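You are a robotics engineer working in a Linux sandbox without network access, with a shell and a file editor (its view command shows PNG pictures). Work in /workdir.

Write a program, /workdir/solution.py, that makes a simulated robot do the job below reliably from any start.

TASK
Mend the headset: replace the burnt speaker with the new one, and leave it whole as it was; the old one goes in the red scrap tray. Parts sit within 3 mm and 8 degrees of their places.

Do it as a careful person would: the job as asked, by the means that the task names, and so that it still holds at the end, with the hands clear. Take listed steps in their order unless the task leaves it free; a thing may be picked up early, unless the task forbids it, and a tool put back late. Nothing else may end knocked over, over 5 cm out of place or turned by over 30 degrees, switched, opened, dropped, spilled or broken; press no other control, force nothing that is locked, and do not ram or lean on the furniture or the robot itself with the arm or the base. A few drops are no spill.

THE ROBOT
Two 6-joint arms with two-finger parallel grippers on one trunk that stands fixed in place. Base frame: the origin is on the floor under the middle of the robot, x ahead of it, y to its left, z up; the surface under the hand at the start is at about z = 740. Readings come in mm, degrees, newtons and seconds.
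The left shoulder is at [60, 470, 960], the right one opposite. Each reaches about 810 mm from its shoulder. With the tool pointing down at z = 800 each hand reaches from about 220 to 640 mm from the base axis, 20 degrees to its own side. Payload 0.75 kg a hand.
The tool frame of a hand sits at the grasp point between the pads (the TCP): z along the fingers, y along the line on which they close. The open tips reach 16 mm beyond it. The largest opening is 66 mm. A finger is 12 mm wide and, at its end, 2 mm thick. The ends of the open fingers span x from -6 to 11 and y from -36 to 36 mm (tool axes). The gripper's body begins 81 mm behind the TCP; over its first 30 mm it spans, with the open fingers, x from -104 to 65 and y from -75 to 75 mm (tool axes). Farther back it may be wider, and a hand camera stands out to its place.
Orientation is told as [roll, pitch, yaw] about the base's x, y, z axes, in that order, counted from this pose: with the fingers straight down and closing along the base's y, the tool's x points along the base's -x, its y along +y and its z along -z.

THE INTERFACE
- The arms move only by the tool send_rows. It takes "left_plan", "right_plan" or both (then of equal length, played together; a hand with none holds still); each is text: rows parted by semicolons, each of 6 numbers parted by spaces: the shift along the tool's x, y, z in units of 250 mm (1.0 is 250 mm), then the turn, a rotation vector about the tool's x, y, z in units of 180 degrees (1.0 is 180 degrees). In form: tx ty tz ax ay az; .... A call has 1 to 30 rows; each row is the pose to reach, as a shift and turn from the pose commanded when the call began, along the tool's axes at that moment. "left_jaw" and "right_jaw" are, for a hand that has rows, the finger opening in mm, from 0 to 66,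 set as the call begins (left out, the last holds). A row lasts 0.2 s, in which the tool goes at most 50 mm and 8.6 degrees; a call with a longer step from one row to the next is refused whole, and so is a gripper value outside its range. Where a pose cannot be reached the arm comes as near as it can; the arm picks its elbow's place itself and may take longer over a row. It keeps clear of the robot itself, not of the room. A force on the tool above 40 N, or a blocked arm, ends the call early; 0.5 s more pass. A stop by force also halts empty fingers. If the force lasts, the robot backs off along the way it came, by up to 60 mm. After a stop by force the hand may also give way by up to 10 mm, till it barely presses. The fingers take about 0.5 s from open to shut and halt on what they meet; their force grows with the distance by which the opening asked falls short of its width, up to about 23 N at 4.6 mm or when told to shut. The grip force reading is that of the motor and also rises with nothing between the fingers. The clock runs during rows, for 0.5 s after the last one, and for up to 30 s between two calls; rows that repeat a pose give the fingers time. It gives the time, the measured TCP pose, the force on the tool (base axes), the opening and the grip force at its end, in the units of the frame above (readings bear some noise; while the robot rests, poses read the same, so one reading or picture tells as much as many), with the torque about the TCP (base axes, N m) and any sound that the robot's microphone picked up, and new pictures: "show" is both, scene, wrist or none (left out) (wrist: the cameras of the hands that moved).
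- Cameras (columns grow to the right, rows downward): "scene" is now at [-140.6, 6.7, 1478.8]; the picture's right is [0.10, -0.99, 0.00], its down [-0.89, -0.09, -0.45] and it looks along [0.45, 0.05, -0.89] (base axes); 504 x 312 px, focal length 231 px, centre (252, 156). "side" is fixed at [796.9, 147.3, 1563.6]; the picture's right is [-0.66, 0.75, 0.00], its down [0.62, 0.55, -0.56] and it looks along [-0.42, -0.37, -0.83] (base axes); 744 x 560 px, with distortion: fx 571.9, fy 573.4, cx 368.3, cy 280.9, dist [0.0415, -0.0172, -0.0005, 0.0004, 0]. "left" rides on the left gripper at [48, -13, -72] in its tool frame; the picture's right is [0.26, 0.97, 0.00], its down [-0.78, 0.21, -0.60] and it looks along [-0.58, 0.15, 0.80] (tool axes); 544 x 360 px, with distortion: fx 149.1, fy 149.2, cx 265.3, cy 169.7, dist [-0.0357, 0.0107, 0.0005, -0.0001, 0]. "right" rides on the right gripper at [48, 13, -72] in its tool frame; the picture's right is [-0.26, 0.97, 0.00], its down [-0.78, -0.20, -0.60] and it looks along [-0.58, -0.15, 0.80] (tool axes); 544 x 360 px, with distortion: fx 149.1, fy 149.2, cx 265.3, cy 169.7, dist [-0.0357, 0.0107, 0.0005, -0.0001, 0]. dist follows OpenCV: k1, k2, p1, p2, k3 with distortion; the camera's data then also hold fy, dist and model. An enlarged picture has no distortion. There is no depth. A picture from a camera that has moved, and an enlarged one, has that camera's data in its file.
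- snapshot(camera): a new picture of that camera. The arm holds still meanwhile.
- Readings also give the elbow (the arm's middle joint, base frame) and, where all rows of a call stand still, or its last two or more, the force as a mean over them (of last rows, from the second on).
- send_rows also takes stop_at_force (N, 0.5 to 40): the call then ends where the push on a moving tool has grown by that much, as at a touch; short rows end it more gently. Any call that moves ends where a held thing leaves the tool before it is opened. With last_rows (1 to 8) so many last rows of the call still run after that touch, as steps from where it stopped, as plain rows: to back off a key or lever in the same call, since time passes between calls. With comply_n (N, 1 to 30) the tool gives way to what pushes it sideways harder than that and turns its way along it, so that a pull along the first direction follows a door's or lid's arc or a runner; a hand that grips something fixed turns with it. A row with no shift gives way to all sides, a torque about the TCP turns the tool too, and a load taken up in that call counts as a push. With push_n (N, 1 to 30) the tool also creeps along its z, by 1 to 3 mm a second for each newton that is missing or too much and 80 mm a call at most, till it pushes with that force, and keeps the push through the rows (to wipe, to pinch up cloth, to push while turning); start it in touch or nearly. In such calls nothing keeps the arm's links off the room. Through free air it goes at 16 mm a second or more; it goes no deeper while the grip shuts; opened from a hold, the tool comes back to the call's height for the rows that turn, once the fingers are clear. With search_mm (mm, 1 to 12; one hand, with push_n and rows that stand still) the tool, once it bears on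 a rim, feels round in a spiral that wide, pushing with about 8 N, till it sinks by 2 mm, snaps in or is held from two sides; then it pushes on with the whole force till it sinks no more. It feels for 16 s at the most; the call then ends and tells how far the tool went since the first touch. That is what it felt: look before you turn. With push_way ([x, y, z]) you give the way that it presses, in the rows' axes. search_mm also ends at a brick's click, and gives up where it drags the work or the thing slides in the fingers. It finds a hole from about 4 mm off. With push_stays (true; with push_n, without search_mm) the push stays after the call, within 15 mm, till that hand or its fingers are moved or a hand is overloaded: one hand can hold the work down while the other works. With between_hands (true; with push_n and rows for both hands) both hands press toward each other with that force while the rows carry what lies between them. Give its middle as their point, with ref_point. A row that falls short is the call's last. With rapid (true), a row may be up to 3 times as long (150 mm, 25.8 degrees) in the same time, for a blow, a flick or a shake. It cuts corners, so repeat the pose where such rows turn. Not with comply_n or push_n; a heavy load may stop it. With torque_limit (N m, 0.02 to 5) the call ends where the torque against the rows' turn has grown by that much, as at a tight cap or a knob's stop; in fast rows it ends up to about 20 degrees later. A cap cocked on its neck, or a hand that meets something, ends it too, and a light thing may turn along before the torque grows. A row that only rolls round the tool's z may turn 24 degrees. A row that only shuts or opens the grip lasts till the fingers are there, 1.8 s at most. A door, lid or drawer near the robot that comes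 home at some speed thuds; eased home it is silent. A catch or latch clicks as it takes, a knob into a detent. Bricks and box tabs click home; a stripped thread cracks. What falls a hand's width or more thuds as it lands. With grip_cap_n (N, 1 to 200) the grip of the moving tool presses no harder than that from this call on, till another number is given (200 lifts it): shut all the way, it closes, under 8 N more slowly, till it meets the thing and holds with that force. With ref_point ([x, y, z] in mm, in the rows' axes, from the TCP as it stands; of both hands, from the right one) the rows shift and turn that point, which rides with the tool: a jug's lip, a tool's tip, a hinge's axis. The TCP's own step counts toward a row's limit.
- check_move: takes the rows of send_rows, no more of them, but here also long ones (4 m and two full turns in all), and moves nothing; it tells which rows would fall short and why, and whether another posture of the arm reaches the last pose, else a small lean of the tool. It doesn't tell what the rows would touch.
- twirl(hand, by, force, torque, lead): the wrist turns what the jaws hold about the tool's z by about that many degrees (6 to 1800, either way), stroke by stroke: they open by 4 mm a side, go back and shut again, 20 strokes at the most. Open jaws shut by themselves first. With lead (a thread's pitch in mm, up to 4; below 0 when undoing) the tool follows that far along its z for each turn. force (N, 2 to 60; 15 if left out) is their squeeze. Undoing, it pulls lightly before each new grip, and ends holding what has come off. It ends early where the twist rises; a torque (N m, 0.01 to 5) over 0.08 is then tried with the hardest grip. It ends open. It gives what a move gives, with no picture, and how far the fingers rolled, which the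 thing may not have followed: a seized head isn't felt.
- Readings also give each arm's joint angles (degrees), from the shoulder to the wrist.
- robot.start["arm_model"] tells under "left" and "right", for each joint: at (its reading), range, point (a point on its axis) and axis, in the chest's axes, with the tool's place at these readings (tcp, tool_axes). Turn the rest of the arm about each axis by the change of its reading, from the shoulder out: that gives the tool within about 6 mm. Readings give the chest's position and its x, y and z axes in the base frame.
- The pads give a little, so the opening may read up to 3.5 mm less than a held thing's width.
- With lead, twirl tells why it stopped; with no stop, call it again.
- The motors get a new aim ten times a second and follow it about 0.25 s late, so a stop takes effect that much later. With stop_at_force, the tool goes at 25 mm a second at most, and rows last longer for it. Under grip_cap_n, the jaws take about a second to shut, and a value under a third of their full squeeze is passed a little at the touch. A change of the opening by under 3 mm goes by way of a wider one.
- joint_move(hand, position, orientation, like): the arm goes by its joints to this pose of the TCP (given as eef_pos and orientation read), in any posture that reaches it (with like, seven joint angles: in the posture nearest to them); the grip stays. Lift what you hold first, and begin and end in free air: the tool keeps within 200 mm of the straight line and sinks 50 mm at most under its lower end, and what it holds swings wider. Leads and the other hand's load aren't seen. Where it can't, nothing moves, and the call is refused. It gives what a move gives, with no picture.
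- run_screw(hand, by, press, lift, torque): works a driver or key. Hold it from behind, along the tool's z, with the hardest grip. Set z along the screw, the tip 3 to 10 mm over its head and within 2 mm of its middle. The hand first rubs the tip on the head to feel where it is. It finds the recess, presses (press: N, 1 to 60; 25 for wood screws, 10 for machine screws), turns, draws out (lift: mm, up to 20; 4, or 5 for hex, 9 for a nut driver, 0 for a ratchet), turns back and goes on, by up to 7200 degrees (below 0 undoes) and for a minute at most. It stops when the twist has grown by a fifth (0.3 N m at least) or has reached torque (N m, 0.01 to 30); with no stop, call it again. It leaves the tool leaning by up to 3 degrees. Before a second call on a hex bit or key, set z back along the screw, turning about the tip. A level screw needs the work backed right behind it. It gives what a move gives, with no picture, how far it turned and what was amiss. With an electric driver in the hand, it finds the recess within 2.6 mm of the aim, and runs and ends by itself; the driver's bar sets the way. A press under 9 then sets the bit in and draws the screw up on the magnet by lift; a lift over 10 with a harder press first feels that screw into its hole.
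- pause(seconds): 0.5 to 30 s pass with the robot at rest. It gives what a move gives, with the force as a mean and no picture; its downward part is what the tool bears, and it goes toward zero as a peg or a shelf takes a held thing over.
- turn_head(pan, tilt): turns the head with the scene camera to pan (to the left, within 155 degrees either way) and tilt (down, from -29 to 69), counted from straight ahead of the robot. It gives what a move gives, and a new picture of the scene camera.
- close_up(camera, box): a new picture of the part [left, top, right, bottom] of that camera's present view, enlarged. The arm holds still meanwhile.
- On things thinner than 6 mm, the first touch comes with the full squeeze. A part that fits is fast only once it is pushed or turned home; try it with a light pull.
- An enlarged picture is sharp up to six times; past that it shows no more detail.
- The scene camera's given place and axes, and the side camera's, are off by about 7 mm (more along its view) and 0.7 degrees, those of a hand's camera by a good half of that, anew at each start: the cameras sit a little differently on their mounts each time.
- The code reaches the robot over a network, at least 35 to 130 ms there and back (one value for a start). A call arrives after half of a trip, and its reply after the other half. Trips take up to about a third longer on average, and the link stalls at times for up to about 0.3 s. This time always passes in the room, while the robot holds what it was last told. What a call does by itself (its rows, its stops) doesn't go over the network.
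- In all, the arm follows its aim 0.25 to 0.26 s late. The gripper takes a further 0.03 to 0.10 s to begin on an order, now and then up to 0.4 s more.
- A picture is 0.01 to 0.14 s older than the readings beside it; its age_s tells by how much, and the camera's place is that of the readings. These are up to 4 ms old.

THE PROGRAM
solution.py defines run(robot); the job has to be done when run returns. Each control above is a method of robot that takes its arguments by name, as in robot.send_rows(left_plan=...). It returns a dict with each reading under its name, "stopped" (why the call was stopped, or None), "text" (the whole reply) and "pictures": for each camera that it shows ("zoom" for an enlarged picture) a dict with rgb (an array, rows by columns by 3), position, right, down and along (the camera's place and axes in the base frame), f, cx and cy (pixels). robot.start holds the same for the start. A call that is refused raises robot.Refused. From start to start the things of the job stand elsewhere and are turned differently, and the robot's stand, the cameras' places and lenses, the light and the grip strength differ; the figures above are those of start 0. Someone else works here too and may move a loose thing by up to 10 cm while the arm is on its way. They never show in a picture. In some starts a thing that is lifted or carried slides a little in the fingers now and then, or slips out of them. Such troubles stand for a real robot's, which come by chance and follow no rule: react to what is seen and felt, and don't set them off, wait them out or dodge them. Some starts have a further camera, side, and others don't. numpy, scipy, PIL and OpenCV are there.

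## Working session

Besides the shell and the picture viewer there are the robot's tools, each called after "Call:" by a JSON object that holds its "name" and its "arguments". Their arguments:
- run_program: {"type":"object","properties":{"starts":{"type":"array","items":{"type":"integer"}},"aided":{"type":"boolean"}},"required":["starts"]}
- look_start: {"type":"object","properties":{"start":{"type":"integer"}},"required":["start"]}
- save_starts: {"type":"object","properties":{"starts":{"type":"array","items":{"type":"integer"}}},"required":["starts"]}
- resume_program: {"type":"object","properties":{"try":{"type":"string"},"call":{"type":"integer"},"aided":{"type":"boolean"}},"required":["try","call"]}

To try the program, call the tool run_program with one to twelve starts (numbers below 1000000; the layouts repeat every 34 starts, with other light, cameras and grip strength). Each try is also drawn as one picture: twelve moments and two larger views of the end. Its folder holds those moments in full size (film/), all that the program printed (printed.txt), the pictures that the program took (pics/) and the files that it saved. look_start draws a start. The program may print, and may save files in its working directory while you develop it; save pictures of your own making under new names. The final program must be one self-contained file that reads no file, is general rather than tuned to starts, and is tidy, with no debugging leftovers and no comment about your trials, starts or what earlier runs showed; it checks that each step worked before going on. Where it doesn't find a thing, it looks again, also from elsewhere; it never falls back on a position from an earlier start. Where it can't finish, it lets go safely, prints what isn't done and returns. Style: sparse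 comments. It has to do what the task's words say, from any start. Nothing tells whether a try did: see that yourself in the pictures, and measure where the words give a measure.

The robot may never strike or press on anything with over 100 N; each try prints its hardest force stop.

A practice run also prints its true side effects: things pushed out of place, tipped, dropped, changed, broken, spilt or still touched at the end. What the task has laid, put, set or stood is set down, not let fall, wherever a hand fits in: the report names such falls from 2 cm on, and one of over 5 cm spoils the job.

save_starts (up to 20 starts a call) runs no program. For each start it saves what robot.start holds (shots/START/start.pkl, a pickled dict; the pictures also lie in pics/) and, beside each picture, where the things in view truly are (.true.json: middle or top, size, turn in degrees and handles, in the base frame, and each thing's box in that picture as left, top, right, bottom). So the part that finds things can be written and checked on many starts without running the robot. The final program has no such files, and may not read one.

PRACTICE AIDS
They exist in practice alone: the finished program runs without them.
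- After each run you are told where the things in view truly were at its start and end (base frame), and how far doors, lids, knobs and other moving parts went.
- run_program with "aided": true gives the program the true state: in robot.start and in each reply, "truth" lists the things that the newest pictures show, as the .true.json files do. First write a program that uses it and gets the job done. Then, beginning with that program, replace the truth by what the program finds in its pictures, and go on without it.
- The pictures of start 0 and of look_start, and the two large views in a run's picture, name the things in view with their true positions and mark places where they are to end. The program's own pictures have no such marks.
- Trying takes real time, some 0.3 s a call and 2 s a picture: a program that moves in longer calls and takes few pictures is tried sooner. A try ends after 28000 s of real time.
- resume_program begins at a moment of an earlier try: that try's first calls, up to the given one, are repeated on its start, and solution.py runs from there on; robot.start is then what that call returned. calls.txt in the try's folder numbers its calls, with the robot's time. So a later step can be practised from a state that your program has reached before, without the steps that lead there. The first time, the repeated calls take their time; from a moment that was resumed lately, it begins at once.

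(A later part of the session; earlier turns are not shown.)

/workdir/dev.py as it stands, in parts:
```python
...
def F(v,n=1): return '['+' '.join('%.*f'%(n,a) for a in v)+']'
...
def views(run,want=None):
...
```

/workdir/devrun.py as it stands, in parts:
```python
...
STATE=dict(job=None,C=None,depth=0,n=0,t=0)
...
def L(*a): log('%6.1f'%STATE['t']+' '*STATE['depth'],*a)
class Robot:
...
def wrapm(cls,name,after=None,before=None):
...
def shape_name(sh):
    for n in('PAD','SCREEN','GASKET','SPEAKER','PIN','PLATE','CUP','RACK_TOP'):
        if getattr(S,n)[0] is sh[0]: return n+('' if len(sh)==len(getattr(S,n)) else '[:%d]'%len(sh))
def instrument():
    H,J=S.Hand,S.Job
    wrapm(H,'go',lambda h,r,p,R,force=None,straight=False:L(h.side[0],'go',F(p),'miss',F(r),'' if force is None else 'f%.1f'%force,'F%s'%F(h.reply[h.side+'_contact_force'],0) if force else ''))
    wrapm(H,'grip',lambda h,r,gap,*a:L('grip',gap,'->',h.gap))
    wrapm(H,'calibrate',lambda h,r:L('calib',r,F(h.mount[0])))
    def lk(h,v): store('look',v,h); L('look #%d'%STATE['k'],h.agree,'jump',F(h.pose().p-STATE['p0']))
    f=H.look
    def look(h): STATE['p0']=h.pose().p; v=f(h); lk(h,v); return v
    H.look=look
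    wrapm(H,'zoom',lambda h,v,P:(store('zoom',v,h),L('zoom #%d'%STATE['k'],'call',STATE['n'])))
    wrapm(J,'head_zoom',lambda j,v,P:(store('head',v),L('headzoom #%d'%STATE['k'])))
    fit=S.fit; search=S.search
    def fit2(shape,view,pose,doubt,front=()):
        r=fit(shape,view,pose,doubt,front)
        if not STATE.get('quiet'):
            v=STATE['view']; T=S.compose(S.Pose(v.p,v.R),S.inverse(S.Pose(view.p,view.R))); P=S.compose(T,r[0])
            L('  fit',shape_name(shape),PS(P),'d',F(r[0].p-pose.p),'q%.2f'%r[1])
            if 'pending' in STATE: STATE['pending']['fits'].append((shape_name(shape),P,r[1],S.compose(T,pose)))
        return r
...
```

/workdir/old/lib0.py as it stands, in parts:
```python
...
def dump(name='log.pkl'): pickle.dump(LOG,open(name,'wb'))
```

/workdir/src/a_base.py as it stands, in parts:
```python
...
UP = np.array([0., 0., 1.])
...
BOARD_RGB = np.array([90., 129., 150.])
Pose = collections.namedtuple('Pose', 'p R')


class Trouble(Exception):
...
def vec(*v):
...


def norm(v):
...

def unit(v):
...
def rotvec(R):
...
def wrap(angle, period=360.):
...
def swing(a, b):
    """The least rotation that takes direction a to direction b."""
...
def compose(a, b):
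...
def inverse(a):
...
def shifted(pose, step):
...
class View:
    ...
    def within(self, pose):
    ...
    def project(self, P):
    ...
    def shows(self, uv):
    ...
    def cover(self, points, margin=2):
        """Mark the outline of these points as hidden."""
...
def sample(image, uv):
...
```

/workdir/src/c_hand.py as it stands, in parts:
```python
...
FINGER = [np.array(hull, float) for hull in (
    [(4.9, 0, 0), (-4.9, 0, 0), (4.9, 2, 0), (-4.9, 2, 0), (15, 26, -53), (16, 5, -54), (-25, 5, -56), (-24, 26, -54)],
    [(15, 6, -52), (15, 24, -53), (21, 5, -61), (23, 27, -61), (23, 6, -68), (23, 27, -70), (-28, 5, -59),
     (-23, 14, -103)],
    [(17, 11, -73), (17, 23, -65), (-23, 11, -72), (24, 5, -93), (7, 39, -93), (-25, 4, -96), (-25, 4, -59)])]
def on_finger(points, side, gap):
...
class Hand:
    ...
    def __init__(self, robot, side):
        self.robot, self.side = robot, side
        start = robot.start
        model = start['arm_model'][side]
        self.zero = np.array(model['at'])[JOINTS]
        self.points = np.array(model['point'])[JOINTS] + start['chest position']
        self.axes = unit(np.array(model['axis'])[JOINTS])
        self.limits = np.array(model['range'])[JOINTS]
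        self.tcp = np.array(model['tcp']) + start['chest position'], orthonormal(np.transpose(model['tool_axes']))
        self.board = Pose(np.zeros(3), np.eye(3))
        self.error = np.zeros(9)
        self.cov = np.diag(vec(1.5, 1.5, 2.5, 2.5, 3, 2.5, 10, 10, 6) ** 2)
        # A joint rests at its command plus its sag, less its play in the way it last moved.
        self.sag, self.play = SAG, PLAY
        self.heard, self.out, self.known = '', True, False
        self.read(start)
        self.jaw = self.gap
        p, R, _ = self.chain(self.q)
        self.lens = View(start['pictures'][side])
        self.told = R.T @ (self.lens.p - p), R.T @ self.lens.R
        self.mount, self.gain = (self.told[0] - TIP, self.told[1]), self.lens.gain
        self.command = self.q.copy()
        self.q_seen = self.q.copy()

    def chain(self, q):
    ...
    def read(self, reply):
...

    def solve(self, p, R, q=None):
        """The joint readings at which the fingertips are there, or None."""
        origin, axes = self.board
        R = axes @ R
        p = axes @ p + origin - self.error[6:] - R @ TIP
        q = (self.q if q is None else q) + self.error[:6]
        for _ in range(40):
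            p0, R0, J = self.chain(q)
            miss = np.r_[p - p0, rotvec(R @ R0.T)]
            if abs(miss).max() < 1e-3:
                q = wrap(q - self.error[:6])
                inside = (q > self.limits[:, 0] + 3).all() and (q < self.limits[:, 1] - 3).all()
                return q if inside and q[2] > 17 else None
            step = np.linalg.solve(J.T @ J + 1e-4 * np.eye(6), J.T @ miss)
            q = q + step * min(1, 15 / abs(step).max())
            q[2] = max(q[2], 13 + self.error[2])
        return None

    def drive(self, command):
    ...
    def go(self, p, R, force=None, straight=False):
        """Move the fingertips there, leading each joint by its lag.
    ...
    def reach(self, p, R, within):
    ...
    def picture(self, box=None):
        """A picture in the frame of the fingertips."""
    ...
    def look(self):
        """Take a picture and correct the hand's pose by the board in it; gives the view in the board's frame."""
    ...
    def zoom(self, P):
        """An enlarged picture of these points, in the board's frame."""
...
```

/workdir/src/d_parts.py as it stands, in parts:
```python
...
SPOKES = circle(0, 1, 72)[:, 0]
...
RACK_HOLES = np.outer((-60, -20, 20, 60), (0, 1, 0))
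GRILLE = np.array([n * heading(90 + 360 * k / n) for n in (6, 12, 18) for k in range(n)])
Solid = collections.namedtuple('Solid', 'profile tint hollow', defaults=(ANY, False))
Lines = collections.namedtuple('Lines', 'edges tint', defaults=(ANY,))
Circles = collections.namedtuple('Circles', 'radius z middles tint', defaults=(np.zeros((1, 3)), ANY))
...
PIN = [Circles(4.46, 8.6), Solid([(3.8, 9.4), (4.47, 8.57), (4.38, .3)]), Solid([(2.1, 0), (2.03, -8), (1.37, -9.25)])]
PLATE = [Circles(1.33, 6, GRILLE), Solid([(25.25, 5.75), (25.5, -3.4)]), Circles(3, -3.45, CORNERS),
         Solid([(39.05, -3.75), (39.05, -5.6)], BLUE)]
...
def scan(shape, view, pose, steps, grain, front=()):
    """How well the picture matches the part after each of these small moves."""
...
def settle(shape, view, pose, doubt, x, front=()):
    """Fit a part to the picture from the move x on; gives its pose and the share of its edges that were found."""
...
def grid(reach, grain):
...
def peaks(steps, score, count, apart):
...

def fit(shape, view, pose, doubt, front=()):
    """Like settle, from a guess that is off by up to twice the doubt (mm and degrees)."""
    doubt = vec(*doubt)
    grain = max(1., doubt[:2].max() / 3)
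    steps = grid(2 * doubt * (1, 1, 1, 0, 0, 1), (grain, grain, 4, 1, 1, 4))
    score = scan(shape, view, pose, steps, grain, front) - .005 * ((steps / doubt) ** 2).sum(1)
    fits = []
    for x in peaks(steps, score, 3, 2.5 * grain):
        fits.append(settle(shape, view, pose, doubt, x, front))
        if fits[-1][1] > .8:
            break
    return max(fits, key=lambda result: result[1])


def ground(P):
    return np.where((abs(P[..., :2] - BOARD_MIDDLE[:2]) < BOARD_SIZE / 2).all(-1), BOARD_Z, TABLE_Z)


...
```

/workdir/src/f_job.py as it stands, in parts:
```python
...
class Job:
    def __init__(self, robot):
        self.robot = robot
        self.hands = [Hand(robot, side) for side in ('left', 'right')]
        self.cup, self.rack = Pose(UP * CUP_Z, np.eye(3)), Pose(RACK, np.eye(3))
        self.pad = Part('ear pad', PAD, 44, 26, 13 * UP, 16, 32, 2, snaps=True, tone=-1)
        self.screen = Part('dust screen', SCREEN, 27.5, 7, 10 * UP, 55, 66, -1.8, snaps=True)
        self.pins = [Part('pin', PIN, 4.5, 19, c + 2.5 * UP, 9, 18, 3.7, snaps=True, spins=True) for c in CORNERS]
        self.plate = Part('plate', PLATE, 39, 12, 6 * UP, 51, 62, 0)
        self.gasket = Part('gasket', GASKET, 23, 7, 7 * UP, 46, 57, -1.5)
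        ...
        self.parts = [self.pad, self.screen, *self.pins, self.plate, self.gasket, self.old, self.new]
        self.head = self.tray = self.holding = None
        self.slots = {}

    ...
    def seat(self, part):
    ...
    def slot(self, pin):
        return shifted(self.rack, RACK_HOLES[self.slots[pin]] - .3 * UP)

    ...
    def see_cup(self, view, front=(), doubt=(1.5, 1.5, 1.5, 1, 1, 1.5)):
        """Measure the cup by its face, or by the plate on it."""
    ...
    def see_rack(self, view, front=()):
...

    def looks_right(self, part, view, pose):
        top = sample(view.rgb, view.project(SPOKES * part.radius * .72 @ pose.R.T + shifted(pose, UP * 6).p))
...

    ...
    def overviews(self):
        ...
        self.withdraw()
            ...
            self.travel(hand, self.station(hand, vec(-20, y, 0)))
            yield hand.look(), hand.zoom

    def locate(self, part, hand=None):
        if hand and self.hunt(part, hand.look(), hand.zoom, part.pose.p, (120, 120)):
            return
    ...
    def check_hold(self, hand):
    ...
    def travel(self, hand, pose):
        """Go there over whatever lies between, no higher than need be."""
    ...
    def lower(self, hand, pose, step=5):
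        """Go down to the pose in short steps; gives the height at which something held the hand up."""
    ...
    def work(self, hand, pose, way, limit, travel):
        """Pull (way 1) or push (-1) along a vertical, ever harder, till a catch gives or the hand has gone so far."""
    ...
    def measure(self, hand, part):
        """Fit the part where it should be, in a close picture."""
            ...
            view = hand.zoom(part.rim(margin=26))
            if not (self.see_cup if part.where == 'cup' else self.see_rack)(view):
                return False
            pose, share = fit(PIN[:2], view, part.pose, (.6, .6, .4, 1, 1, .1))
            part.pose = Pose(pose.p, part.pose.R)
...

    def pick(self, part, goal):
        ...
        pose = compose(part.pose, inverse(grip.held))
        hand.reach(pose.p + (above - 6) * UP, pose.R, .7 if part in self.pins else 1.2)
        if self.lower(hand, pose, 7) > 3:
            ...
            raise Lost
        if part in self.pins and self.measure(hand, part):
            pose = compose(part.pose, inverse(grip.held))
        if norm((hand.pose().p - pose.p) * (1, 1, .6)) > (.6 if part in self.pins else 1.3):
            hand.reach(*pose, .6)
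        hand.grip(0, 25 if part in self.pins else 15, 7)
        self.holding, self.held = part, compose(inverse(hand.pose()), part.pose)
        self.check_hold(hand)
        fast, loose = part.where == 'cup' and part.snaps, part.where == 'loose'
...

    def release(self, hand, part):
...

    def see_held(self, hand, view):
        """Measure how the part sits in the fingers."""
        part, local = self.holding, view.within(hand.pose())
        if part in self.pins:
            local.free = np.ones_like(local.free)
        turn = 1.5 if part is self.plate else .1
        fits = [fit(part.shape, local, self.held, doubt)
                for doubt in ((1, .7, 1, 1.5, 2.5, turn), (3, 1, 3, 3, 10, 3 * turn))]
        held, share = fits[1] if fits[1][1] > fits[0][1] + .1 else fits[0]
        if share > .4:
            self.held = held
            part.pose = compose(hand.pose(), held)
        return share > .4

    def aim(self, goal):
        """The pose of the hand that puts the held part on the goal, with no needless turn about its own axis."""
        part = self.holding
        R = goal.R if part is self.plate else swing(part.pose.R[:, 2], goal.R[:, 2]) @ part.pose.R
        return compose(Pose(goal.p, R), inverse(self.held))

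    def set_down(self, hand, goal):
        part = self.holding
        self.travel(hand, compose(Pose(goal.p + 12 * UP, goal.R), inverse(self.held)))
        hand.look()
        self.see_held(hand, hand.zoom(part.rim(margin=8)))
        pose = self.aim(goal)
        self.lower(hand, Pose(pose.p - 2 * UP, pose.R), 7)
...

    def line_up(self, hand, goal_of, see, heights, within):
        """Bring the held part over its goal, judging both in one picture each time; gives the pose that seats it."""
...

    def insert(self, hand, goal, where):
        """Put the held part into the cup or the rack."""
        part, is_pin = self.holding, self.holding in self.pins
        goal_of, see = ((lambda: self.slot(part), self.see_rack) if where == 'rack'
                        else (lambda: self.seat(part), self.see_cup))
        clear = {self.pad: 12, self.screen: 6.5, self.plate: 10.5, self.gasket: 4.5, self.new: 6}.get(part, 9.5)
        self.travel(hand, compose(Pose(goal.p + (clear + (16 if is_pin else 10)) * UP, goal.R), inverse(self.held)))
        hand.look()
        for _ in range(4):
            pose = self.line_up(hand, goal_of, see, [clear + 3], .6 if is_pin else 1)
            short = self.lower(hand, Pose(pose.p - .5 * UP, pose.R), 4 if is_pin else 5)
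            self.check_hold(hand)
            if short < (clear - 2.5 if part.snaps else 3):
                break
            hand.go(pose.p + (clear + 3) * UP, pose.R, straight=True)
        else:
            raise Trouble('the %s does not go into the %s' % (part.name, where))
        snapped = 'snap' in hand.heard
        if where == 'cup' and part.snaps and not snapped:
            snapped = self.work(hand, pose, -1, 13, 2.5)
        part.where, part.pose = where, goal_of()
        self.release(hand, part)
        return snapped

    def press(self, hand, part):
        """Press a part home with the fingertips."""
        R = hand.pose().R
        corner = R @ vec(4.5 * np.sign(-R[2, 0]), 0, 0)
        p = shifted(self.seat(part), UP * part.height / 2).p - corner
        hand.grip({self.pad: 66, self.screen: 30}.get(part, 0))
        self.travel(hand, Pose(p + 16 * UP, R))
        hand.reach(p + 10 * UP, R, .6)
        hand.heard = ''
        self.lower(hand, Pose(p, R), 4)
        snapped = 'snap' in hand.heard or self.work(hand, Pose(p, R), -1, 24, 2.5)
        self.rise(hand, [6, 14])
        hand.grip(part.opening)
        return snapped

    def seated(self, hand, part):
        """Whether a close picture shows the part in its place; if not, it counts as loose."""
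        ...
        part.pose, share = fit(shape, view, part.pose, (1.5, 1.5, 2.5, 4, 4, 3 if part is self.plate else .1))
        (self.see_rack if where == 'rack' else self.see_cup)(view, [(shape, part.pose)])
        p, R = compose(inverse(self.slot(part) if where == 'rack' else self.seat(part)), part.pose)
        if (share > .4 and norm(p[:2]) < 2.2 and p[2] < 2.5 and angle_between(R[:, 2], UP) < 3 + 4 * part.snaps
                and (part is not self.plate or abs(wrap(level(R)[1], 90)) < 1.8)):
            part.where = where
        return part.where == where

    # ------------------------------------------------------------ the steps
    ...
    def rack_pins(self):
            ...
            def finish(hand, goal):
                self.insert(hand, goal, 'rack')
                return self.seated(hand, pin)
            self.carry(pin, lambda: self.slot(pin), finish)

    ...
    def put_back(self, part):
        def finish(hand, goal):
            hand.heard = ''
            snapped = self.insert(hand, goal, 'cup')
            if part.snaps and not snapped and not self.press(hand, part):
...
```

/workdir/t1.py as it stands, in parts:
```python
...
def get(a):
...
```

View /workdir/pics/m1.png

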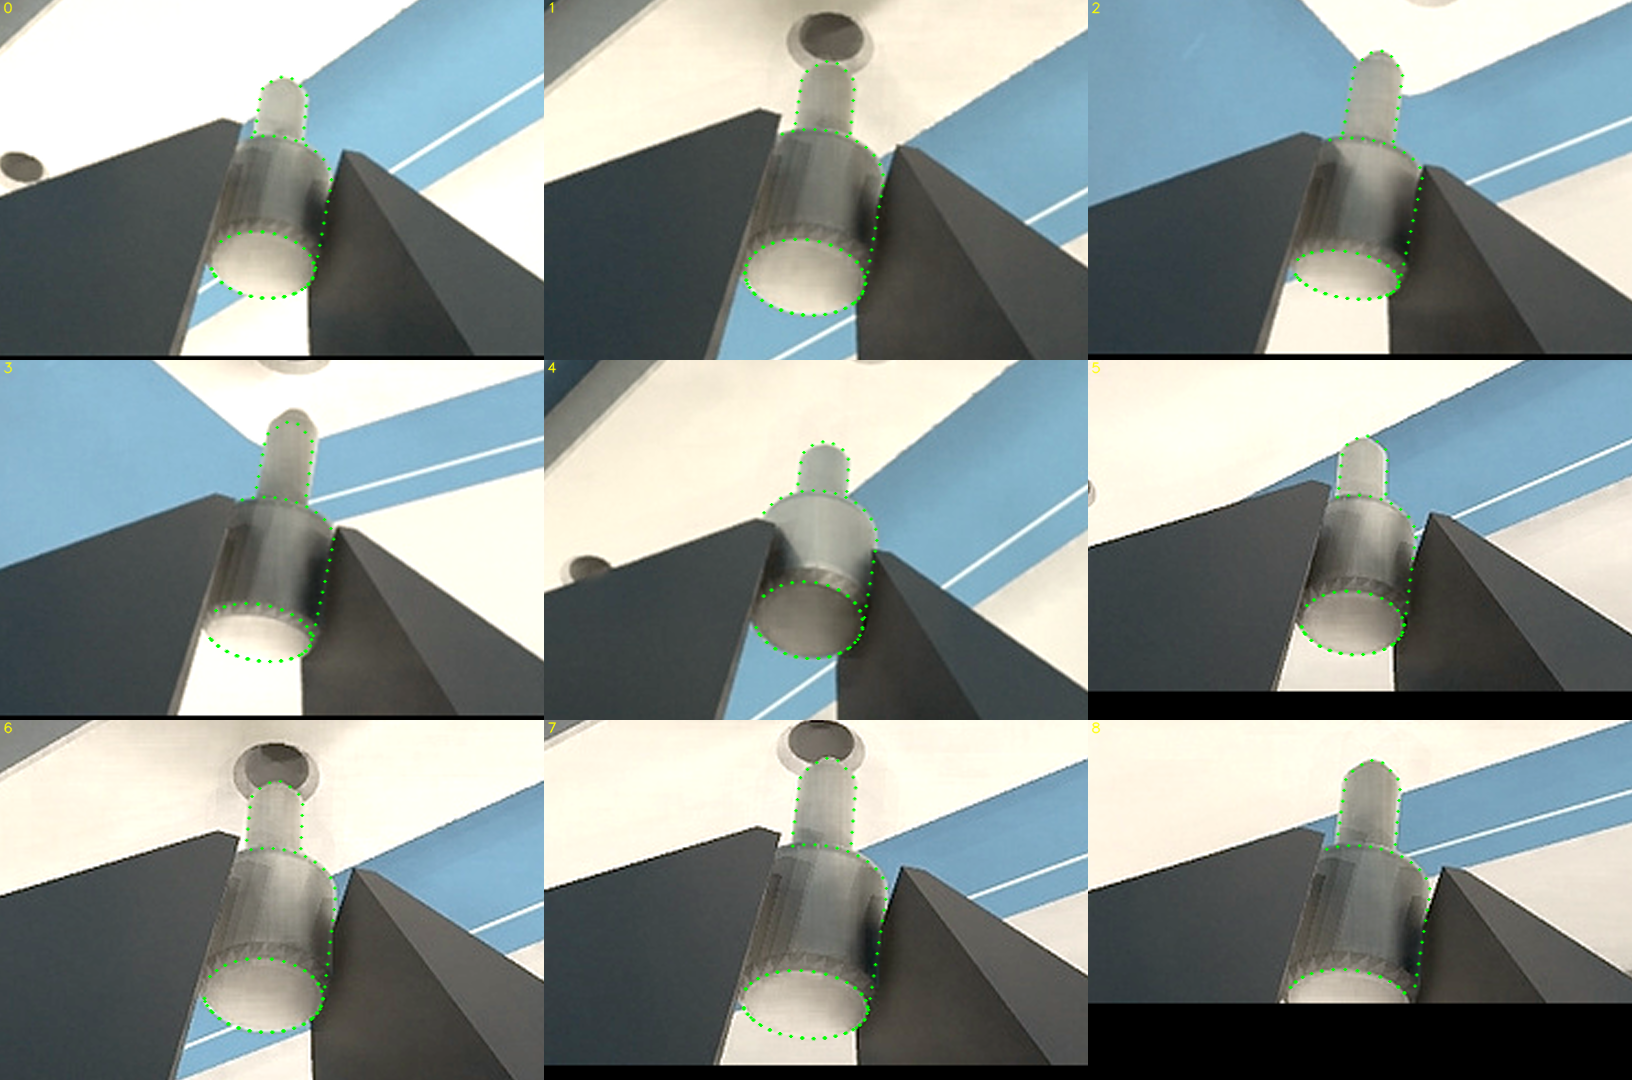

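```bash
cd /workdir; python3 - <<'E'
def sub(p,*pairs):
    s=open(p).read()
    for a,b in pairs:
        assert s.count(a)==1,(p,a,s.count(a))
        s=s.replace(a,b)
    open(p,'w').write(s)
open('ed.py','w').write('''def sub(p,*pairs):
    s=open(p).read()
    for a,b in pairs:
        assert s.count(a)==1,(p,a,s.count(a))
        s=s.replace(a,b)
    open(p,'w').write(s)
def between(p,a,b,new):
    s=open(p).read(); i=s.index(a); j=s.index(b,i) if b else len(s)
    open(p,'w').write(s[:i]+new+s[j:])
''')
from ed import *
between('src/d_parts.py','PIN = [','PLATE = [','''PIN, HELD_PIN = ([Circles(3.82, z + 9.4), Solid([(3.85, z + 9.4), (4.45, z + 8.6), (4.42, z + .5)]),
                  Solid([(1.95, z + .5), (1.9, z - 7.9), (1, z - 9.35)])] for z in (0, -PIN_GRIP))
''')
sub('src/d_parts.py',("Solid = collections","PIN_GRIP = 6.\nSolid = collections"))
between('src/d_parts.py','def fit(','def ground','''def fit(shape, view, pose, doubt, front=(), grain=None):
    """Like settle, from a guess that is off by up to twice the doubt (mm and degrees)."""
    doubt = vec(*doubt)
    side = max(1., doubt[:2].max() / 3)
    steps = grid(2 * doubt, grain or (side, side, 4, 90, 90, 4))
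    score = scan(shape, view, pose, steps, side, front) - .005 * ((steps / doubt) ** 2).sum(1)
    fits = []
    for x in peaks(steps, score, 3, 2.5 * side):
        fits.append(settle(shape, view, pose, doubt, x, front))
        if fits[-1][1] > .85:
            break
    return max(fits, key=lambda result: result[1])


''')
sub('src/c_hand.py',("""    def solve(self, p, R, q=None):
        \"\"\"The joint readings at which the fingertips are there, or None.\"\"\"
""","""    def solve(self, p, R):
        \"\"\"The joint readings at which the fingertips are there, or None.\"\"\"
"""),
("""        q = (self.q if q is None else q) + self.error[:6]
        for _ in range(40):
            p0, R0, J = self.chain(q)
            miss = np.r_[p - p0, rotvec(R @ R0.T)]
            if abs(miss).max() < 1e-3:
                q = wrap(q - self.error[:6])
                inside = (q > self.limits[:, 0] + 3).all() and (q < self.limits[:, 1] - 3).all()
                return q if inside and q[2] > 17 else None
            step = np.linalg.solve(J.T @ J + 1e-4 * np.eye(6), J.T @ miss)
            q = q + step * min(1, 15 / abs(step).max())
            q[2] = max(q[2], 13 + self.error[2])
        return None
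""","""        for q in (self.q + self.error[:6], vec(*self.zero[:5], 0)):
            for _ in range(40):
                p0, R0, J = self.chain(q)
                miss = np.r_[p - p0, rotvec(R @ R0.T)]
                if abs(miss).max() < 1e-3:
                    q = wrap(q - self.error[:6])
                    if (q > self.limits[:, 0] + 3).all() and (q < self.limits[:, 1] - 3).all() and q[2] > 17:
                        return q
                    break
                step = np.linalg.solve(J.T @ J + 1e-4 * np.eye(6), J.T @ miss)
                q = q + step * min(1, 15 / abs(step).max())
                q[2] = max(q[2], 13 + self.error[2])
        return None
"""))
P='src/f_job.py'
sub(P,("""            if not (self.see_cup if part.where == 'cup' else self.see_rack)(view):
                return False
            pose, share""","""            if part.where == 'rack':
                return self.see_rack(view) and self.hole_filled(view, part)
            if not self.see_cup(view):
                return False
            pose, share"""),
("""    def looks_right(""","""    def hole_filled(self, view, pin):
        hole, around = (np.median(sample(view.rgb[..., 0], view.project(self.slot(pin).p + SPOKES * r))) for r in (1, 8))
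        return hole > .62 * around

    def looks_right("""),
("""        if part in self.pins and self.measure(hand, part):
            pose = compose(part.pose, inverse(grip.held))
        if norm((hand.pose().p - pose.p) * (1, 1, .6)) > (.6 if part in self.pins else 1.3):
            hand.reach(*pose, .6)
""","""        within = 1. if part in self.pins else 1.5
        if norm((hand.pose().p - pose.p) * (1, 1, .8)) > within:
            hand.reach(*pose, within)
"""),
("hand.reach(pose.p + (above - 6) * UP, pose.R, .7 if part in self.pins else 1.2)","hand.reach(pose.p + (above - 6) * UP, pose.R, 1.5)"),
("""        self.holding, self.held = part, compose(inverse(hand.pose()), part.pose)
""","""        self.holding = part
        self.held = self.gripped = compose(inverse(hand.pose()), part.pose)
"""))
between(P,"    def see_held(","    def aim(",'''    def see_held(self, hand, view):
        """Measure how the part sits in the fingers."""
        part, local = self.holding, view.within(hand.pose())
        if part in self.pins:
            # A pin slides along its axis and swivels about the grip; its size tells too little of its distance.
            local.free = np.ones_like(local.free)
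            for hull in FINGER:
                local.cover(on_finger(hull, np.sign(local.p[1]), hand.gap), 1)
            p, R = shifted(self.gripped, PIN_GRIP * UP)
            x = unit(np.cross((0, 1, 0), R[:, 2]))
            grip = Pose(p * (1, 0, 1), np.c_[x, (0, 1, 0), np.cross(x, (0, 1, 0))])
            held, share = fit(HELD_PIN, local.within(grip), HERE, (.15, .4, 2, 1, 10, .1), grain=(1, 1, .7, 90, 3, 90))
            held = shifted(compose(grip, held), -PIN_GRIP * UP)
            held = Pose(held.p, swing(R[:, 2], held.R[:, 2]) @ R)
        else:
            turn = 1.5 if part is self.plate else .1
            held, share = fit(part.shape, local, self.held, (1.5, 1, 1.5, 2, 3, turn))
            if share < .8:
                held, share = max((held, share), fit(part.shape, local, self.held, (4, 1, 4, 3, 10, 3 * turn)),
                                  key=lambda result: result[1])
        if share > .4:
            self.held = held
            part.pose = compose(hand.pose(), held)
        return share > .4

''')
between(P,"    def line_up(","    def press(",'''    def insert(self, hand, goal, where):
        """Put the held part into the cup or the rack; tells whether it snapped in."""
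        part, is_pin = self.holding, self.holding in self.pins
        goal_of, see = (self.slot, self.see_rack) if where == 'rack' else (self.seat, self.see_cup)
        clear = {self.pad: 12, self.screen: 6.5, self.plate: 10.5, self.gasket: 4.5, self.new: 6}.get(part, 9.7)

        def judge():
            """See the part and its goal in one picture."""
            view = hand.zoom(np.r_[part.rim(margin=4), part.rim(goal_of(part), 21 if is_pin else max(46 - part.radius, 4))])
            self.see_held(hand, view)
            see(view, [(part.shape, part.pose)])
            return view

        self.travel(hand, compose(Pose(goal.p + (clear + (14 if is_pin else 10)) * UP, goal.R), inverse(self.held)))
        hand.look()
        for _ in range(5):
            for _ in range(4):
                judge()
                pose, now = self.aim(goal_of(part)), hand.pose()
                if norm(now.p - pose.p - (clear + 4) * UP) < 3 and norm(rotvec(now.R @ pose.R.T)) < 2:
                    break
                hand.reach(pose.p + (clear + 4) * UP, pose.R, 1.5)
                self.check_hold(hand)
            hand.heard = ''
            short = self.lower(hand, Pose(pose.p - .5 * UP, pose.R), 3 if is_pin else 5)
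            self.check_hold(hand)
            if short < (clear - 3 if part.snaps else 3):
                break
            if is_pin:
                self.feel_tip(hand, judge(), goal_of(part))
            hand.go(pose.p + (clear + 4) * UP, pose.R, straight=True)
        else:
            raise Trouble('the %s does not go into the %s' % (part.name, where))
        snapped = 'snap' in hand.heard
        if where == 'cup' and part.snaps and not snapped:
            snapped = self.work(hand, pose, -1, 13, 2.5)
        part.where, part.pose = where, goal_of(part)
        self.release(hand, part)
        return snapped

    def feel_tip(self, hand, view, goal):
        """A pin that has missed its hole stands on the face beside it: that tells its distance from the camera."""
        tip = shifted(self.holding.pose, -9.5 * UP).p
        step = (tip - view.p) * (goal.p[2] + .5 - tip[2]) / (tip[2] - view.p[2])
        if norm(step) < 7 and norm((tip + step - goal.p)[:2]) > 1.2:
            step = hand.pose().R.T @ step
            self.held, self.gripped = (Pose(p + step, R) for p, R in (self.held, self.gripped))

''')
sub(P,("""        hand.look()
        view, where = hand.zoom(part.rim(margin=26 if part in self.pins else max(46 - part.radius, 8))), part.where
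        part.where = 'loose'
""","""        view = hand.zoom(part.rim(margin=26 if part in self.pins else max(46 - part.radius, 8)))
        part.where = 'loose'
"""),
("""        (self.see_rack if where == 'rack' else self.see_cup)(view, [(shape, part.pose)])
        p, R = compose(inverse(self.slot(part) if where == 'rack' else self.seat(part)), part.pose)
""","""        self.see_cup(view, [(shape, part.pose)])
        p, R = compose(inverse(self.seat(part)), part.pose)
"""),
("""            part.where = where
        return part.where == where
""","""            part.where = 'cup'
        return part.where == 'cup'
"""),
("""                return self.seated(hand, pin)
""","""                if not self.measure(hand, pin):
                    pin.where = 'loose'
                    raise Lost
                return True
"""),
("""            hand.heard = ''
            snapped = self.insert""","""            snapped = self.insert"""),
("self.head = self.tray = self.holding = None","self.head = self.tray = self.holding = self.held = self.gripped = None"),
("RACK_HOLES[self.slots[pin]] - .3 * UP","RACK_HOLES[self.slots[pin]] - .5 * UP"))
sub('src/a_base.py',("Pose = collections.namedtuple('Pose', 'p R')\n","Pose = collections.namedtuple('Pose', 'p R')\nHERE = Pose(np.zeros(3), np.eye(3))\n"))
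sub('src/c_hand.py',("self.board = Pose(np.zeros(3), np.eye(3))","self.board = HERE"))
sub('devrun.py',("def fit2(shape,view,pose,doubt,front=()):\n        r=fit(shape,view,pose,doubt,front)","def fit2(shape,view,pose,doubt,front=(),**k):\n        r=fit(shape,view,pose,doubt,front,**k)"),
("'PIN','PLATE'","'PIN','HELD_PIN','PLATE'"),
("    wrapm(H,'grip'","""    dr=H.drive; go=H.go
    def drive(h,c):
        q0,c0,t0=h.q.copy(),h.command.copy(),STATE['t']; dr(h,c)
        with open('moves.pkl','ab') as f: pickle.dump(dict(side=h.side,q0=q0,c0=c0,c=c,q=h.q.copy(),t0=t0,t=STATE['t'],go=STATE.get('go'),sag=h.sag,play=h.play,J=h.chain(h.q)[2],F=h.reply[h.side+'_contact_force'],gap=h.gap),f)
    def go2(h,p,R,force=None,straight=False):
        STATE['go']=(h.solve(p,R),force,straight); return go(h,p,R,force,straight)
    H.drive=drive; H.go=go2
    wrapm(J,'hole_filled',lambda j,r,*a:L('hole filled',r))
    wrapm(J,'feel_tip',lambda j,r,*a:L('feel tip -> held',F(j.held.p)))
    wrapm(H,'grip'"""))
E
cat > t3.py <<'E'
from t1 import *
for r in ('runs/038_start2','runs/038_start5'):
  for d in views(r):
    v=d['view']
    for f in d['fits']:
        if f[0]=='PIN[:2]' and norm(f[3].p[:2])<50:
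            print(d['k'],F(f[1].p-f[3].p),'%.2f'%f[2],*[F(p.p-f[3].p)+'%.2f'%q for p,q in (fit(sh,v,f[3],(.6,.6,.4,1,1,.1)) for sh in (PIN[:2],PIN[1:2]))])
        if f[0]=='RACK_TOP':
            print('   ',d['k'],['%.2f'%(np.median(sample(v.rgb[...,0],v.project(shifted(f[1],h-.5*UP).p+SPOKES)))/np.median(sample(v.rgb[...,0],v.project(shifted(f[1],h-.5*UP).p+8*SPOKES)))) for h in RACK_HOLES if v.shows(v.project(shifted(f[1],h).p))],end='')
E
python3 t3.py
```

```text
15 [0.2 0.7 0.1] 0.83 [0.2 0.7 -0.1]0.98 [0.2 0.8 0.1]1.00
16 [0.2 0.8 0.1] 0.88 [0.2 0.9 0.1]0.85 [0.3 1.0 0.1]0.95
    18 ['0.29', '0.27', '0.31']    19 ['0.32', '0.38']    20 ['0.32', '0.40']    21 ['0.31', '0.40']    23 ['0.65', '0.36']25 [-0.2 0.6 0.3] 0.91 [-0.3 0.7 0.4]0.86 [-0.4 0.8 0.4]1.00
26 [-0.1 0.5 0.2] 0.88 [-0.2 0.6 0.2]0.93 [-0.3 0.7 0.3]0.93
    28 ['0.29', '0.66']    29 ['0.38', '0.73']    30 ['0.35', '0.63']    31 ['0.36', '0.60']    33 ['0.63', '0.55']35 [-0.2 0.3 0.4] 0.82 [-0.2 0.3 0.3]0.65 [-0.2 0.3 0.3]0.74
36 [-0.2 0.3 0.4] 0.75 [-0.2 0.2 0.2]0.75 [-0.2 0.3 0.2]0.67
    38 ['0.25']    39 ['0.31']    40 ['0.34']    41 ['0.31']    43 ['0.76']15 [0.2 0.7 0.0] 0.97 [0.2 0.7 -0.2]0.90 [0.2 0.7 -0.1]1.00
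16 [0.3 0.5 -0.1] 0.94 [0.4 0.6 -0.1]0.91 [0.4 0.6 -0.1]1.00
    18 ['0.29', '0.32', '0.26']    19 ['0.40', '0.34']    20 ['0.37', '0.37']    21 ['0.37', '0.33']    22 ['0.37', '0.38']    23 ['0.29', '0.38', '0.33']    24 ['0.31', '0.36', '0.30']    25 ['0.29', '0.36']    26 ['0.30', '0.35', '0.28']    27 ['0.30', '0.35', '0.32']    28 ['0.31', '0.36', '0.28']    29 ['0.31', '0.35']    30 ['0.30', '0.32', '0.33']    31 ['0.31', '0.32', '0.32']    32 ['0.31', '0.33', '0.32']
```

```bash
cd /workdir; sed -i 's/+8\*SPOKES/+3.9*SPOKES/' t3.py; python3 t3.py | grep -o "[0-9]* \[\('[0-9.]*',* *\)*\]" | tr '\n' ' '; sed -i 's/for r in (1, 8))/for r in (1, 3.9))/; s/return hole > .62 \* around/return hole > .65 * around/; s/fit(PIN\[:2\], view, part.pose, (.6, .6, .4, 1, 1, .1))/fit(PIN[1:2], view, part.pose, (.6, .6, .4, 1, 1, .1))/' src/f_job.py; sed -i "s/''if len(sh)==len(getattr(S,n))/XX/" devrun.py; python3 - <<'E'
from ed import *
between('devrun.py','def shape_name','def instrument','''def shape_name(sh):
    for n in('PAD','SCREEN','GASKET','SPEAKER','PIN','HELD_PIN','PLATE','CUP','RACK_TOP'):
        full=getattr(S,n)
        for i,pc in enumerate(full):
            if pc is sh[0]: return n+('' if len(sh)==len(full) else '[%d:%d]'%(i,i+len(sh)))
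''')
E
```

```text
18 ['0.28', '0.27', '0.31'] 19 ['0.35', '0.40'] 20 ['0.37', '0.41'] 21 ['0.35', '0.40'] 23 ['1.07', '0.36'] 28 ['0.29', '1.03'] 29 ['0.43', '1.10'] 30 ['0.41', '1.02'] 31 ['0.41', '0.98'] 33 ['1.06', '0.94'] 38 ['0.26'] 39 ['0.34'] 40 ['0.35'] 41 ['0.34'] 43 ['1.11'] 18 ['0.29', '0.32', '0.26'] 19 ['0.44', '0.33'] 20 ['0.38', '0.36'] 21 ['0.38', '0.33'] 22 ['0.37', '0.38'] 23 ['0.29', '0.39', '0.34'] 24 ['0.31', '0.38', '0.30'] 25 ['0.29', '0.38'] 26 ['0.30', '0.37', '0.28'] 27 ['0.30', '0.37', '0.32'] 28 ['0.31', '0.37', '0.29'] 29 ['0.31', '0.36'] 30 ['0.30', '0.35', '0.33'] 31 ['0.31', '0.35', '0.32'] 32 ['0.31', '0.35', '0.32'] 
```

Call:
{"name": "run_program", "arguments": {"starts": [2,5,8], "aided": true}}

```text
start 2: the program ran to its end; ended at 455 s after 525 calls; force stops 0; side effects: none; picture: runs/039_start2/film.png
truly, at the start (base frame, mm): new speaker middle [324.0, -85.0, 758.0], turned -99.0 degrees; red dust screen middle [423.0, 20.0, 777.0], turned -90.0 degrees; black ear pad middle [423.0, 20.0, 780.0], turned -90.0 degrees; scrap top [312.0, -232.0, 755.0], turned -158.0 degrees; red scrap tray middle [312.0, -232.0, 760.0], turned -158.0 degrees; black headset middle [482.0, -49.0, 772.0], turned -90.0 degrees; blue project board middle [452.0, 2.0, 765.0], turned -90.0 degrees
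truly, at the end (base frame, mm): new speaker middle [424.0, 21.0, 770.0], turned -100.0 degrees; orange gasket middle [424.0, 20.0, 776.0], turned -93.0 degrees; blue speaker plate middle [422.0, 210.0, 757.0], turned -89.0 degrees; white pin middle [557.0, 157.0, 762.0], turned -82.0 degrees; white pin middle [557.0, 117.0, 762.0], turned -29.0 degrees; white pin middle [557.0, 77.0, 762.0], turned -98.0 degrees; red dust screen middle [462.0, 122.0, 755.0], turned -91.0 degrees; black ear pad middle [364.0, 123.0, 764.0], turned -90.0 degrees; burnt speaker middle [313.0, -230.0, 762.0], turned -93.0 degrees; scrap top [312.0, -232.0, 755.0], turned -158.0 degrees; red scrap tray middle [312.0, -232.0, 760.0], turned -158.0 degrees; blue t-shirt middle [619.0, 464.0, 773.0]; green t-shirt middle [619.0, -472.0, 773.0]; cream basket middle [632.0, 470.0, 770.0], turned -90.0 degrees; yellow basket middle [632.0, -466.0, 770.0], turned -90.0 degrees; black headset middle [482.0, -49.0, 773.0], turned -91.0 degrees
Stopped: the left arm cannot reach [ -3.  -0. 788.]. Not done: fit the plate; fit the pin; fit the pin; fit the pin; fit the pin; fit the dust screen; fit the ear pad.

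start 5: the program ran to its end; ended at 53 s after 47 calls; force stops 0; side effects: none; picture: runs/039_start5/film.png
truly, at the start (base frame, mm): new speaker middle [393.0, -309.0, 749.0], turned 56.0 degrees; red dust screen middle [423.0, 20.0, 777.0], turned -90.0 degrees; black ear pad middle [423.0, 20.0, 780.0], turned -90.0 degrees; scrap top [487.0, -238.0, 755.0], turned -90.0 degrees; blue project board middle [452.0, 2.0, 765.0], turned -90.0 degrees; black headset middle [482.0, -49.0, 772.0], turned -90.0 degrees; red scrap tray middle [487.0, -238.0, 760.0], turned -90.0 degrees; headset leaflet middle [734.0, -15.0, 873.0], turned -92.0 degrees
truly, at the end (base frame, mm): new speaker middle [393.0, -310.0, 749.0], turned 56.0 degrees; blue speaker plate middle [423.0, 21.0, 775.0], turned -90.0 degrees; red dust screen middle [423.0, 21.0, 779.0], turned -90.0 degrees; black ear pad middle [423.0, 20.0, 784.0], turned -95.0 degrees; scrap top [487.0, -238.0, 755.0], turned -90.0 degrees; red scrap tray middle [487.0, -238.0, 760.0], turned -90.0 degrees; blue t-shirt middle [619.0, 464.0, 773.0]; green t-shirt middle [620.0, -472.0, 773.0]; cream basket middle [632.0, 470.0, 770.0], turned -90.0 degrees; yellow basket middle [632.0, -466.0, 770.0], turned -90.0 degrees; black headset middle [482.0, -49.0, 773.0], turned -90.0 degrees
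Stopped: no hand gets at the ear pad. Not done: take off the ear pad; take off the dust screen; pull the pins; take off the plate; take off the gasket; put the burnt speaker in the tray; fit the new speaker; fit the gasket; fit the plate; fit the pin; fit the pin; fit the pin; fit the pin; fit the dust screen; fit the ear pad.

start 8: the program ran to its end; ended at 400 s after 441 calls; force stops 0; side effects: none; picture: runs/039_start8/film.png
truly, at the start (base frame, mm): new speaker middle [289.0, -124.0, 758.0], turned 32.0 degrees; red dust screen middle [373.0, -30.0, 777.0], turned -90.0 degrees; black ear pad middle [373.0, -30.0, 780.0], turned -90.0 degrees; scrap top [437.0, -288.0, 755.0], turned -90.0 degrees; blue project board middle [402.0, -48.0, 765.0], turned -90.0 degrees; black headset middle [432.0, -99.0, 772.0], turned -90.0 degrees; red scrap tray middle [437.0, -288.0, 760.0], turned -90.0 degrees; headset leaflet middle [683.0, 35.0, 873.0], turned -94.0 degrees
truly, at the end (base frame, mm): new speaker middle [289.0, -124.0, 758.0], turned 32.0 degrees; blue speaker plate middle [375.0, -28.0, 775.0], turned -91.0 degrees; white pin middle [342.0, 41.0, 760.0], turned -82.0 degrees; white pin middle [507.0, 107.0, 762.0], turned -40.0 degrees; white pin middle [507.0, 147.0, 762.0], turned -88.0 degrees; white pin middle [507.0, 27.0, 762.0], turned -101.0 degrees; red dust screen middle [450.0, -95.0, 755.0], turned -88.0 degrees; black ear pad middle [312.0, -274.0, 764.0], turned -94.0 degrees; scrap top [437.0, -288.0, 755.0], turned -90.0 degrees; red scrap tray middle [437.0, -288.0, 760.0], turned -90.0 degrees; blue t-shirt middle [569.0, 414.0, 773.0]; green t-shirt middle [569.0, -522.0, 773.0]; cream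 basket middle [582.0, 420.0, 770.0], turned -90.0 degrees; yellow basket middle [582.0, -516.0, 770.0], turned -90.0 degrees; black headset middle [432.0, -99.0, 774.0], turned -91.0 degrees; blue project board middle [402.0, -48.0, 765.0], turned -90.0 degrees
Stopped: the pin does not go into the rack. Not done: pull the pins; take off the plate; take off the gasket; put the burnt speaker in the tray; fit the new speaker; fit the gasket; fit the plate; fit the pin; fit the pin; fit the pin; fit the pin; fit the dust screen; fit the ear pad.
```

```bash
cd /workdir; cat > lg.sh <<'E'
#!/bin/bash
# lg.sh RUN [from] [to] : short log
sed -n "${2:-1},${3:-99999}p" runs/$1*/dev.txt | grep -n -E "CARRY|!!|raised|SEATED|held|plan|lowered|measure|feel|work ->|PRESS|LOCATE|REFUSED|END|hole" | cut -c1-150
E
chmod +x lg.sh; sed -n 28,75p runs/039_start5/dev.txt | cut -c1-140
```

```text
  23.3     fit PAD [-1.0 -1.2 781.6] t[1.1 0.9] y-0.0 d [-1.0 -1.2 1.6] q0.65
  23.3   measure True [-1.0 -1.2 781.6] t[0.0 0.0] y0.0 TRUE [0 0 780] t0 y-90.0
  25.4   l go [11.3 32.6 798.6] miss [0.9 0.6 0.1]  
  26.3   l go [11.3 32.6 793.8] miss [-0.5 1.2 -0.5] f0.0 
  27.2   l go [11.3 32.6 788.8] miss [-0.2 -0.3 -0.4] f0.0 
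  28.0   l go [11.3 32.6 783.9] miss [-0.1 -0.3 0.5] f0.0 
  28.0   lowered, short 0.5
  30.9   grip 0 -> 15.3
  30.9   work 1
  31.8    l go [9.8 32.1 784.5] miss [-0.2 -0.0 -1.2] f-1.0 F[-0 2 -3]
  32.7    l go [9.8 32.1 785.1] miss [-0.0 -0.1 -1.2] f-2.2 F[1 -2 -3]
  33.5    l go [9.8 32.1 785.7] miss [-0.1 -0.1 -1.3] f-3.4 F[3 -3 -4]
  34.4    l go [9.8 32.1 786.2] miss [-0.1 -0.1 -1.4] f-4.7 F[2 -3 -5]
  35.3    l go [9.8 32.1 786.6] miss [0.2 -0.2 -0.7] f-6.1 F[2 -2 -5]
  36.1    l go [9.8 32.1 787.7] miss [0.4 -0.2 -0.3] f-6.8 F[1 -1 -5]
  37.0    l go [9.8 32.1 789.2] miss [0.5 -0.5 -0.2] f-7.1 F[1 -1 -6]
  37.9    l go [9.8 32.1 790.8] miss [0.7 -0.7 -1.0] f-7.4 F[3 -3 -8]
  38.8    !!  heard: pop
  38.8    l go [9.8 32.1 791.6] miss [3.5 -3.4 9.7] f-8.3 F[1 -1 -2]
  40.1    !! stopped (left hand): the held thing left the tool; the commanded pose is now the measured one 
  40.1    l go [9.8 32.1 801.3] miss [0.3 -0.2 -0.4] f0.0 
  40.1   work -> True
  41.9   l go [10.1 31.9 805.9] miss [1.0 -0.9 -1.2]  
  41.9   raised Lost 
  43.9  grip 60 -> 60.1
  44.8  l go [11.1 31.6 825.0] miss [-0.4 0.6 -0.7]  
  44.8  LOCATE ['ear pad']
  44.8   look #6 (96, 116) jump [-0.0 0.4 0.2]
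  44.8     search [-2 -143 764]0.62 [133 -104 764]0.57 [135 88 762]0.48 [102 -37 762]0.46
  44.8   zoom #7 call 41
  44.8     fit PAD [134.9 -104.9 762.8] t[1.8 -0.2] y-0.1 d [2.3 -1.0 -1.6] q0.35
  44.8     fit PAD [136.3 -105.7 763.0] t[-1.8 1.6] y-0.1 d [3.7 -1.8 -1.0] q0.38
  44.8   zoom #8 call 42
  44.8     fit PAD [131.8 87.9 760.4] t[-6.9 -0.9] y-0.1 d [-3.0 0.2 -1.9] q0.22
  44.8     fit PAD [132.9 85.5 760.3] t[-0.6 -0.3] y-0.1 d [-1.8 -2.2 -3.7] q0.25
  44.8   zoom #9 call 43
  44.8     fit PAD [102.2 -36.8 761.0] t[-1.6 -3.2] y-0.1 d [0.6 -0.1 -0.6] q0.24
  44.8     fit PAD [107.0 -37.9 767.4] t[0.0 -1.2] y-0.1 d [5.4 -1.2 3.4] q0.26
  48.2   l go [10.9 32.3 850.0] miss [-0.1 -0.2 -0.0]  
  50.5   l go [-129.4 398.1 930.0] miss [1.2 0.5 6.4]  
  50.5   headzoom #10
  50.5     search [5 -3 770]0.68 [-0 -140 765]0.57 [-0 -140 765]0.57 [-9 -141 769]0.55
  50.5   headzoom #11
  50.5     fit PAD [5.9 -1.5 769.3] t[3.7 -1.3] y-0.1 d [0.5 1.5 -0.3] q0.61
  50.5     fit PAD [8.7 -2.8 765.7] t[0.9 -1.8] y-0.1 d [3.3 0.2 1.7] q0.61
  50.5  PICK ['ear pad']
  50.5   plan left cost 239.2 yaw -70 lean 4 turn 0 off [33.7 12.3 3.5] goal [-61.0 102.0 764.0]
  50.5   raised Trouble no hand gets at the ear pad
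```

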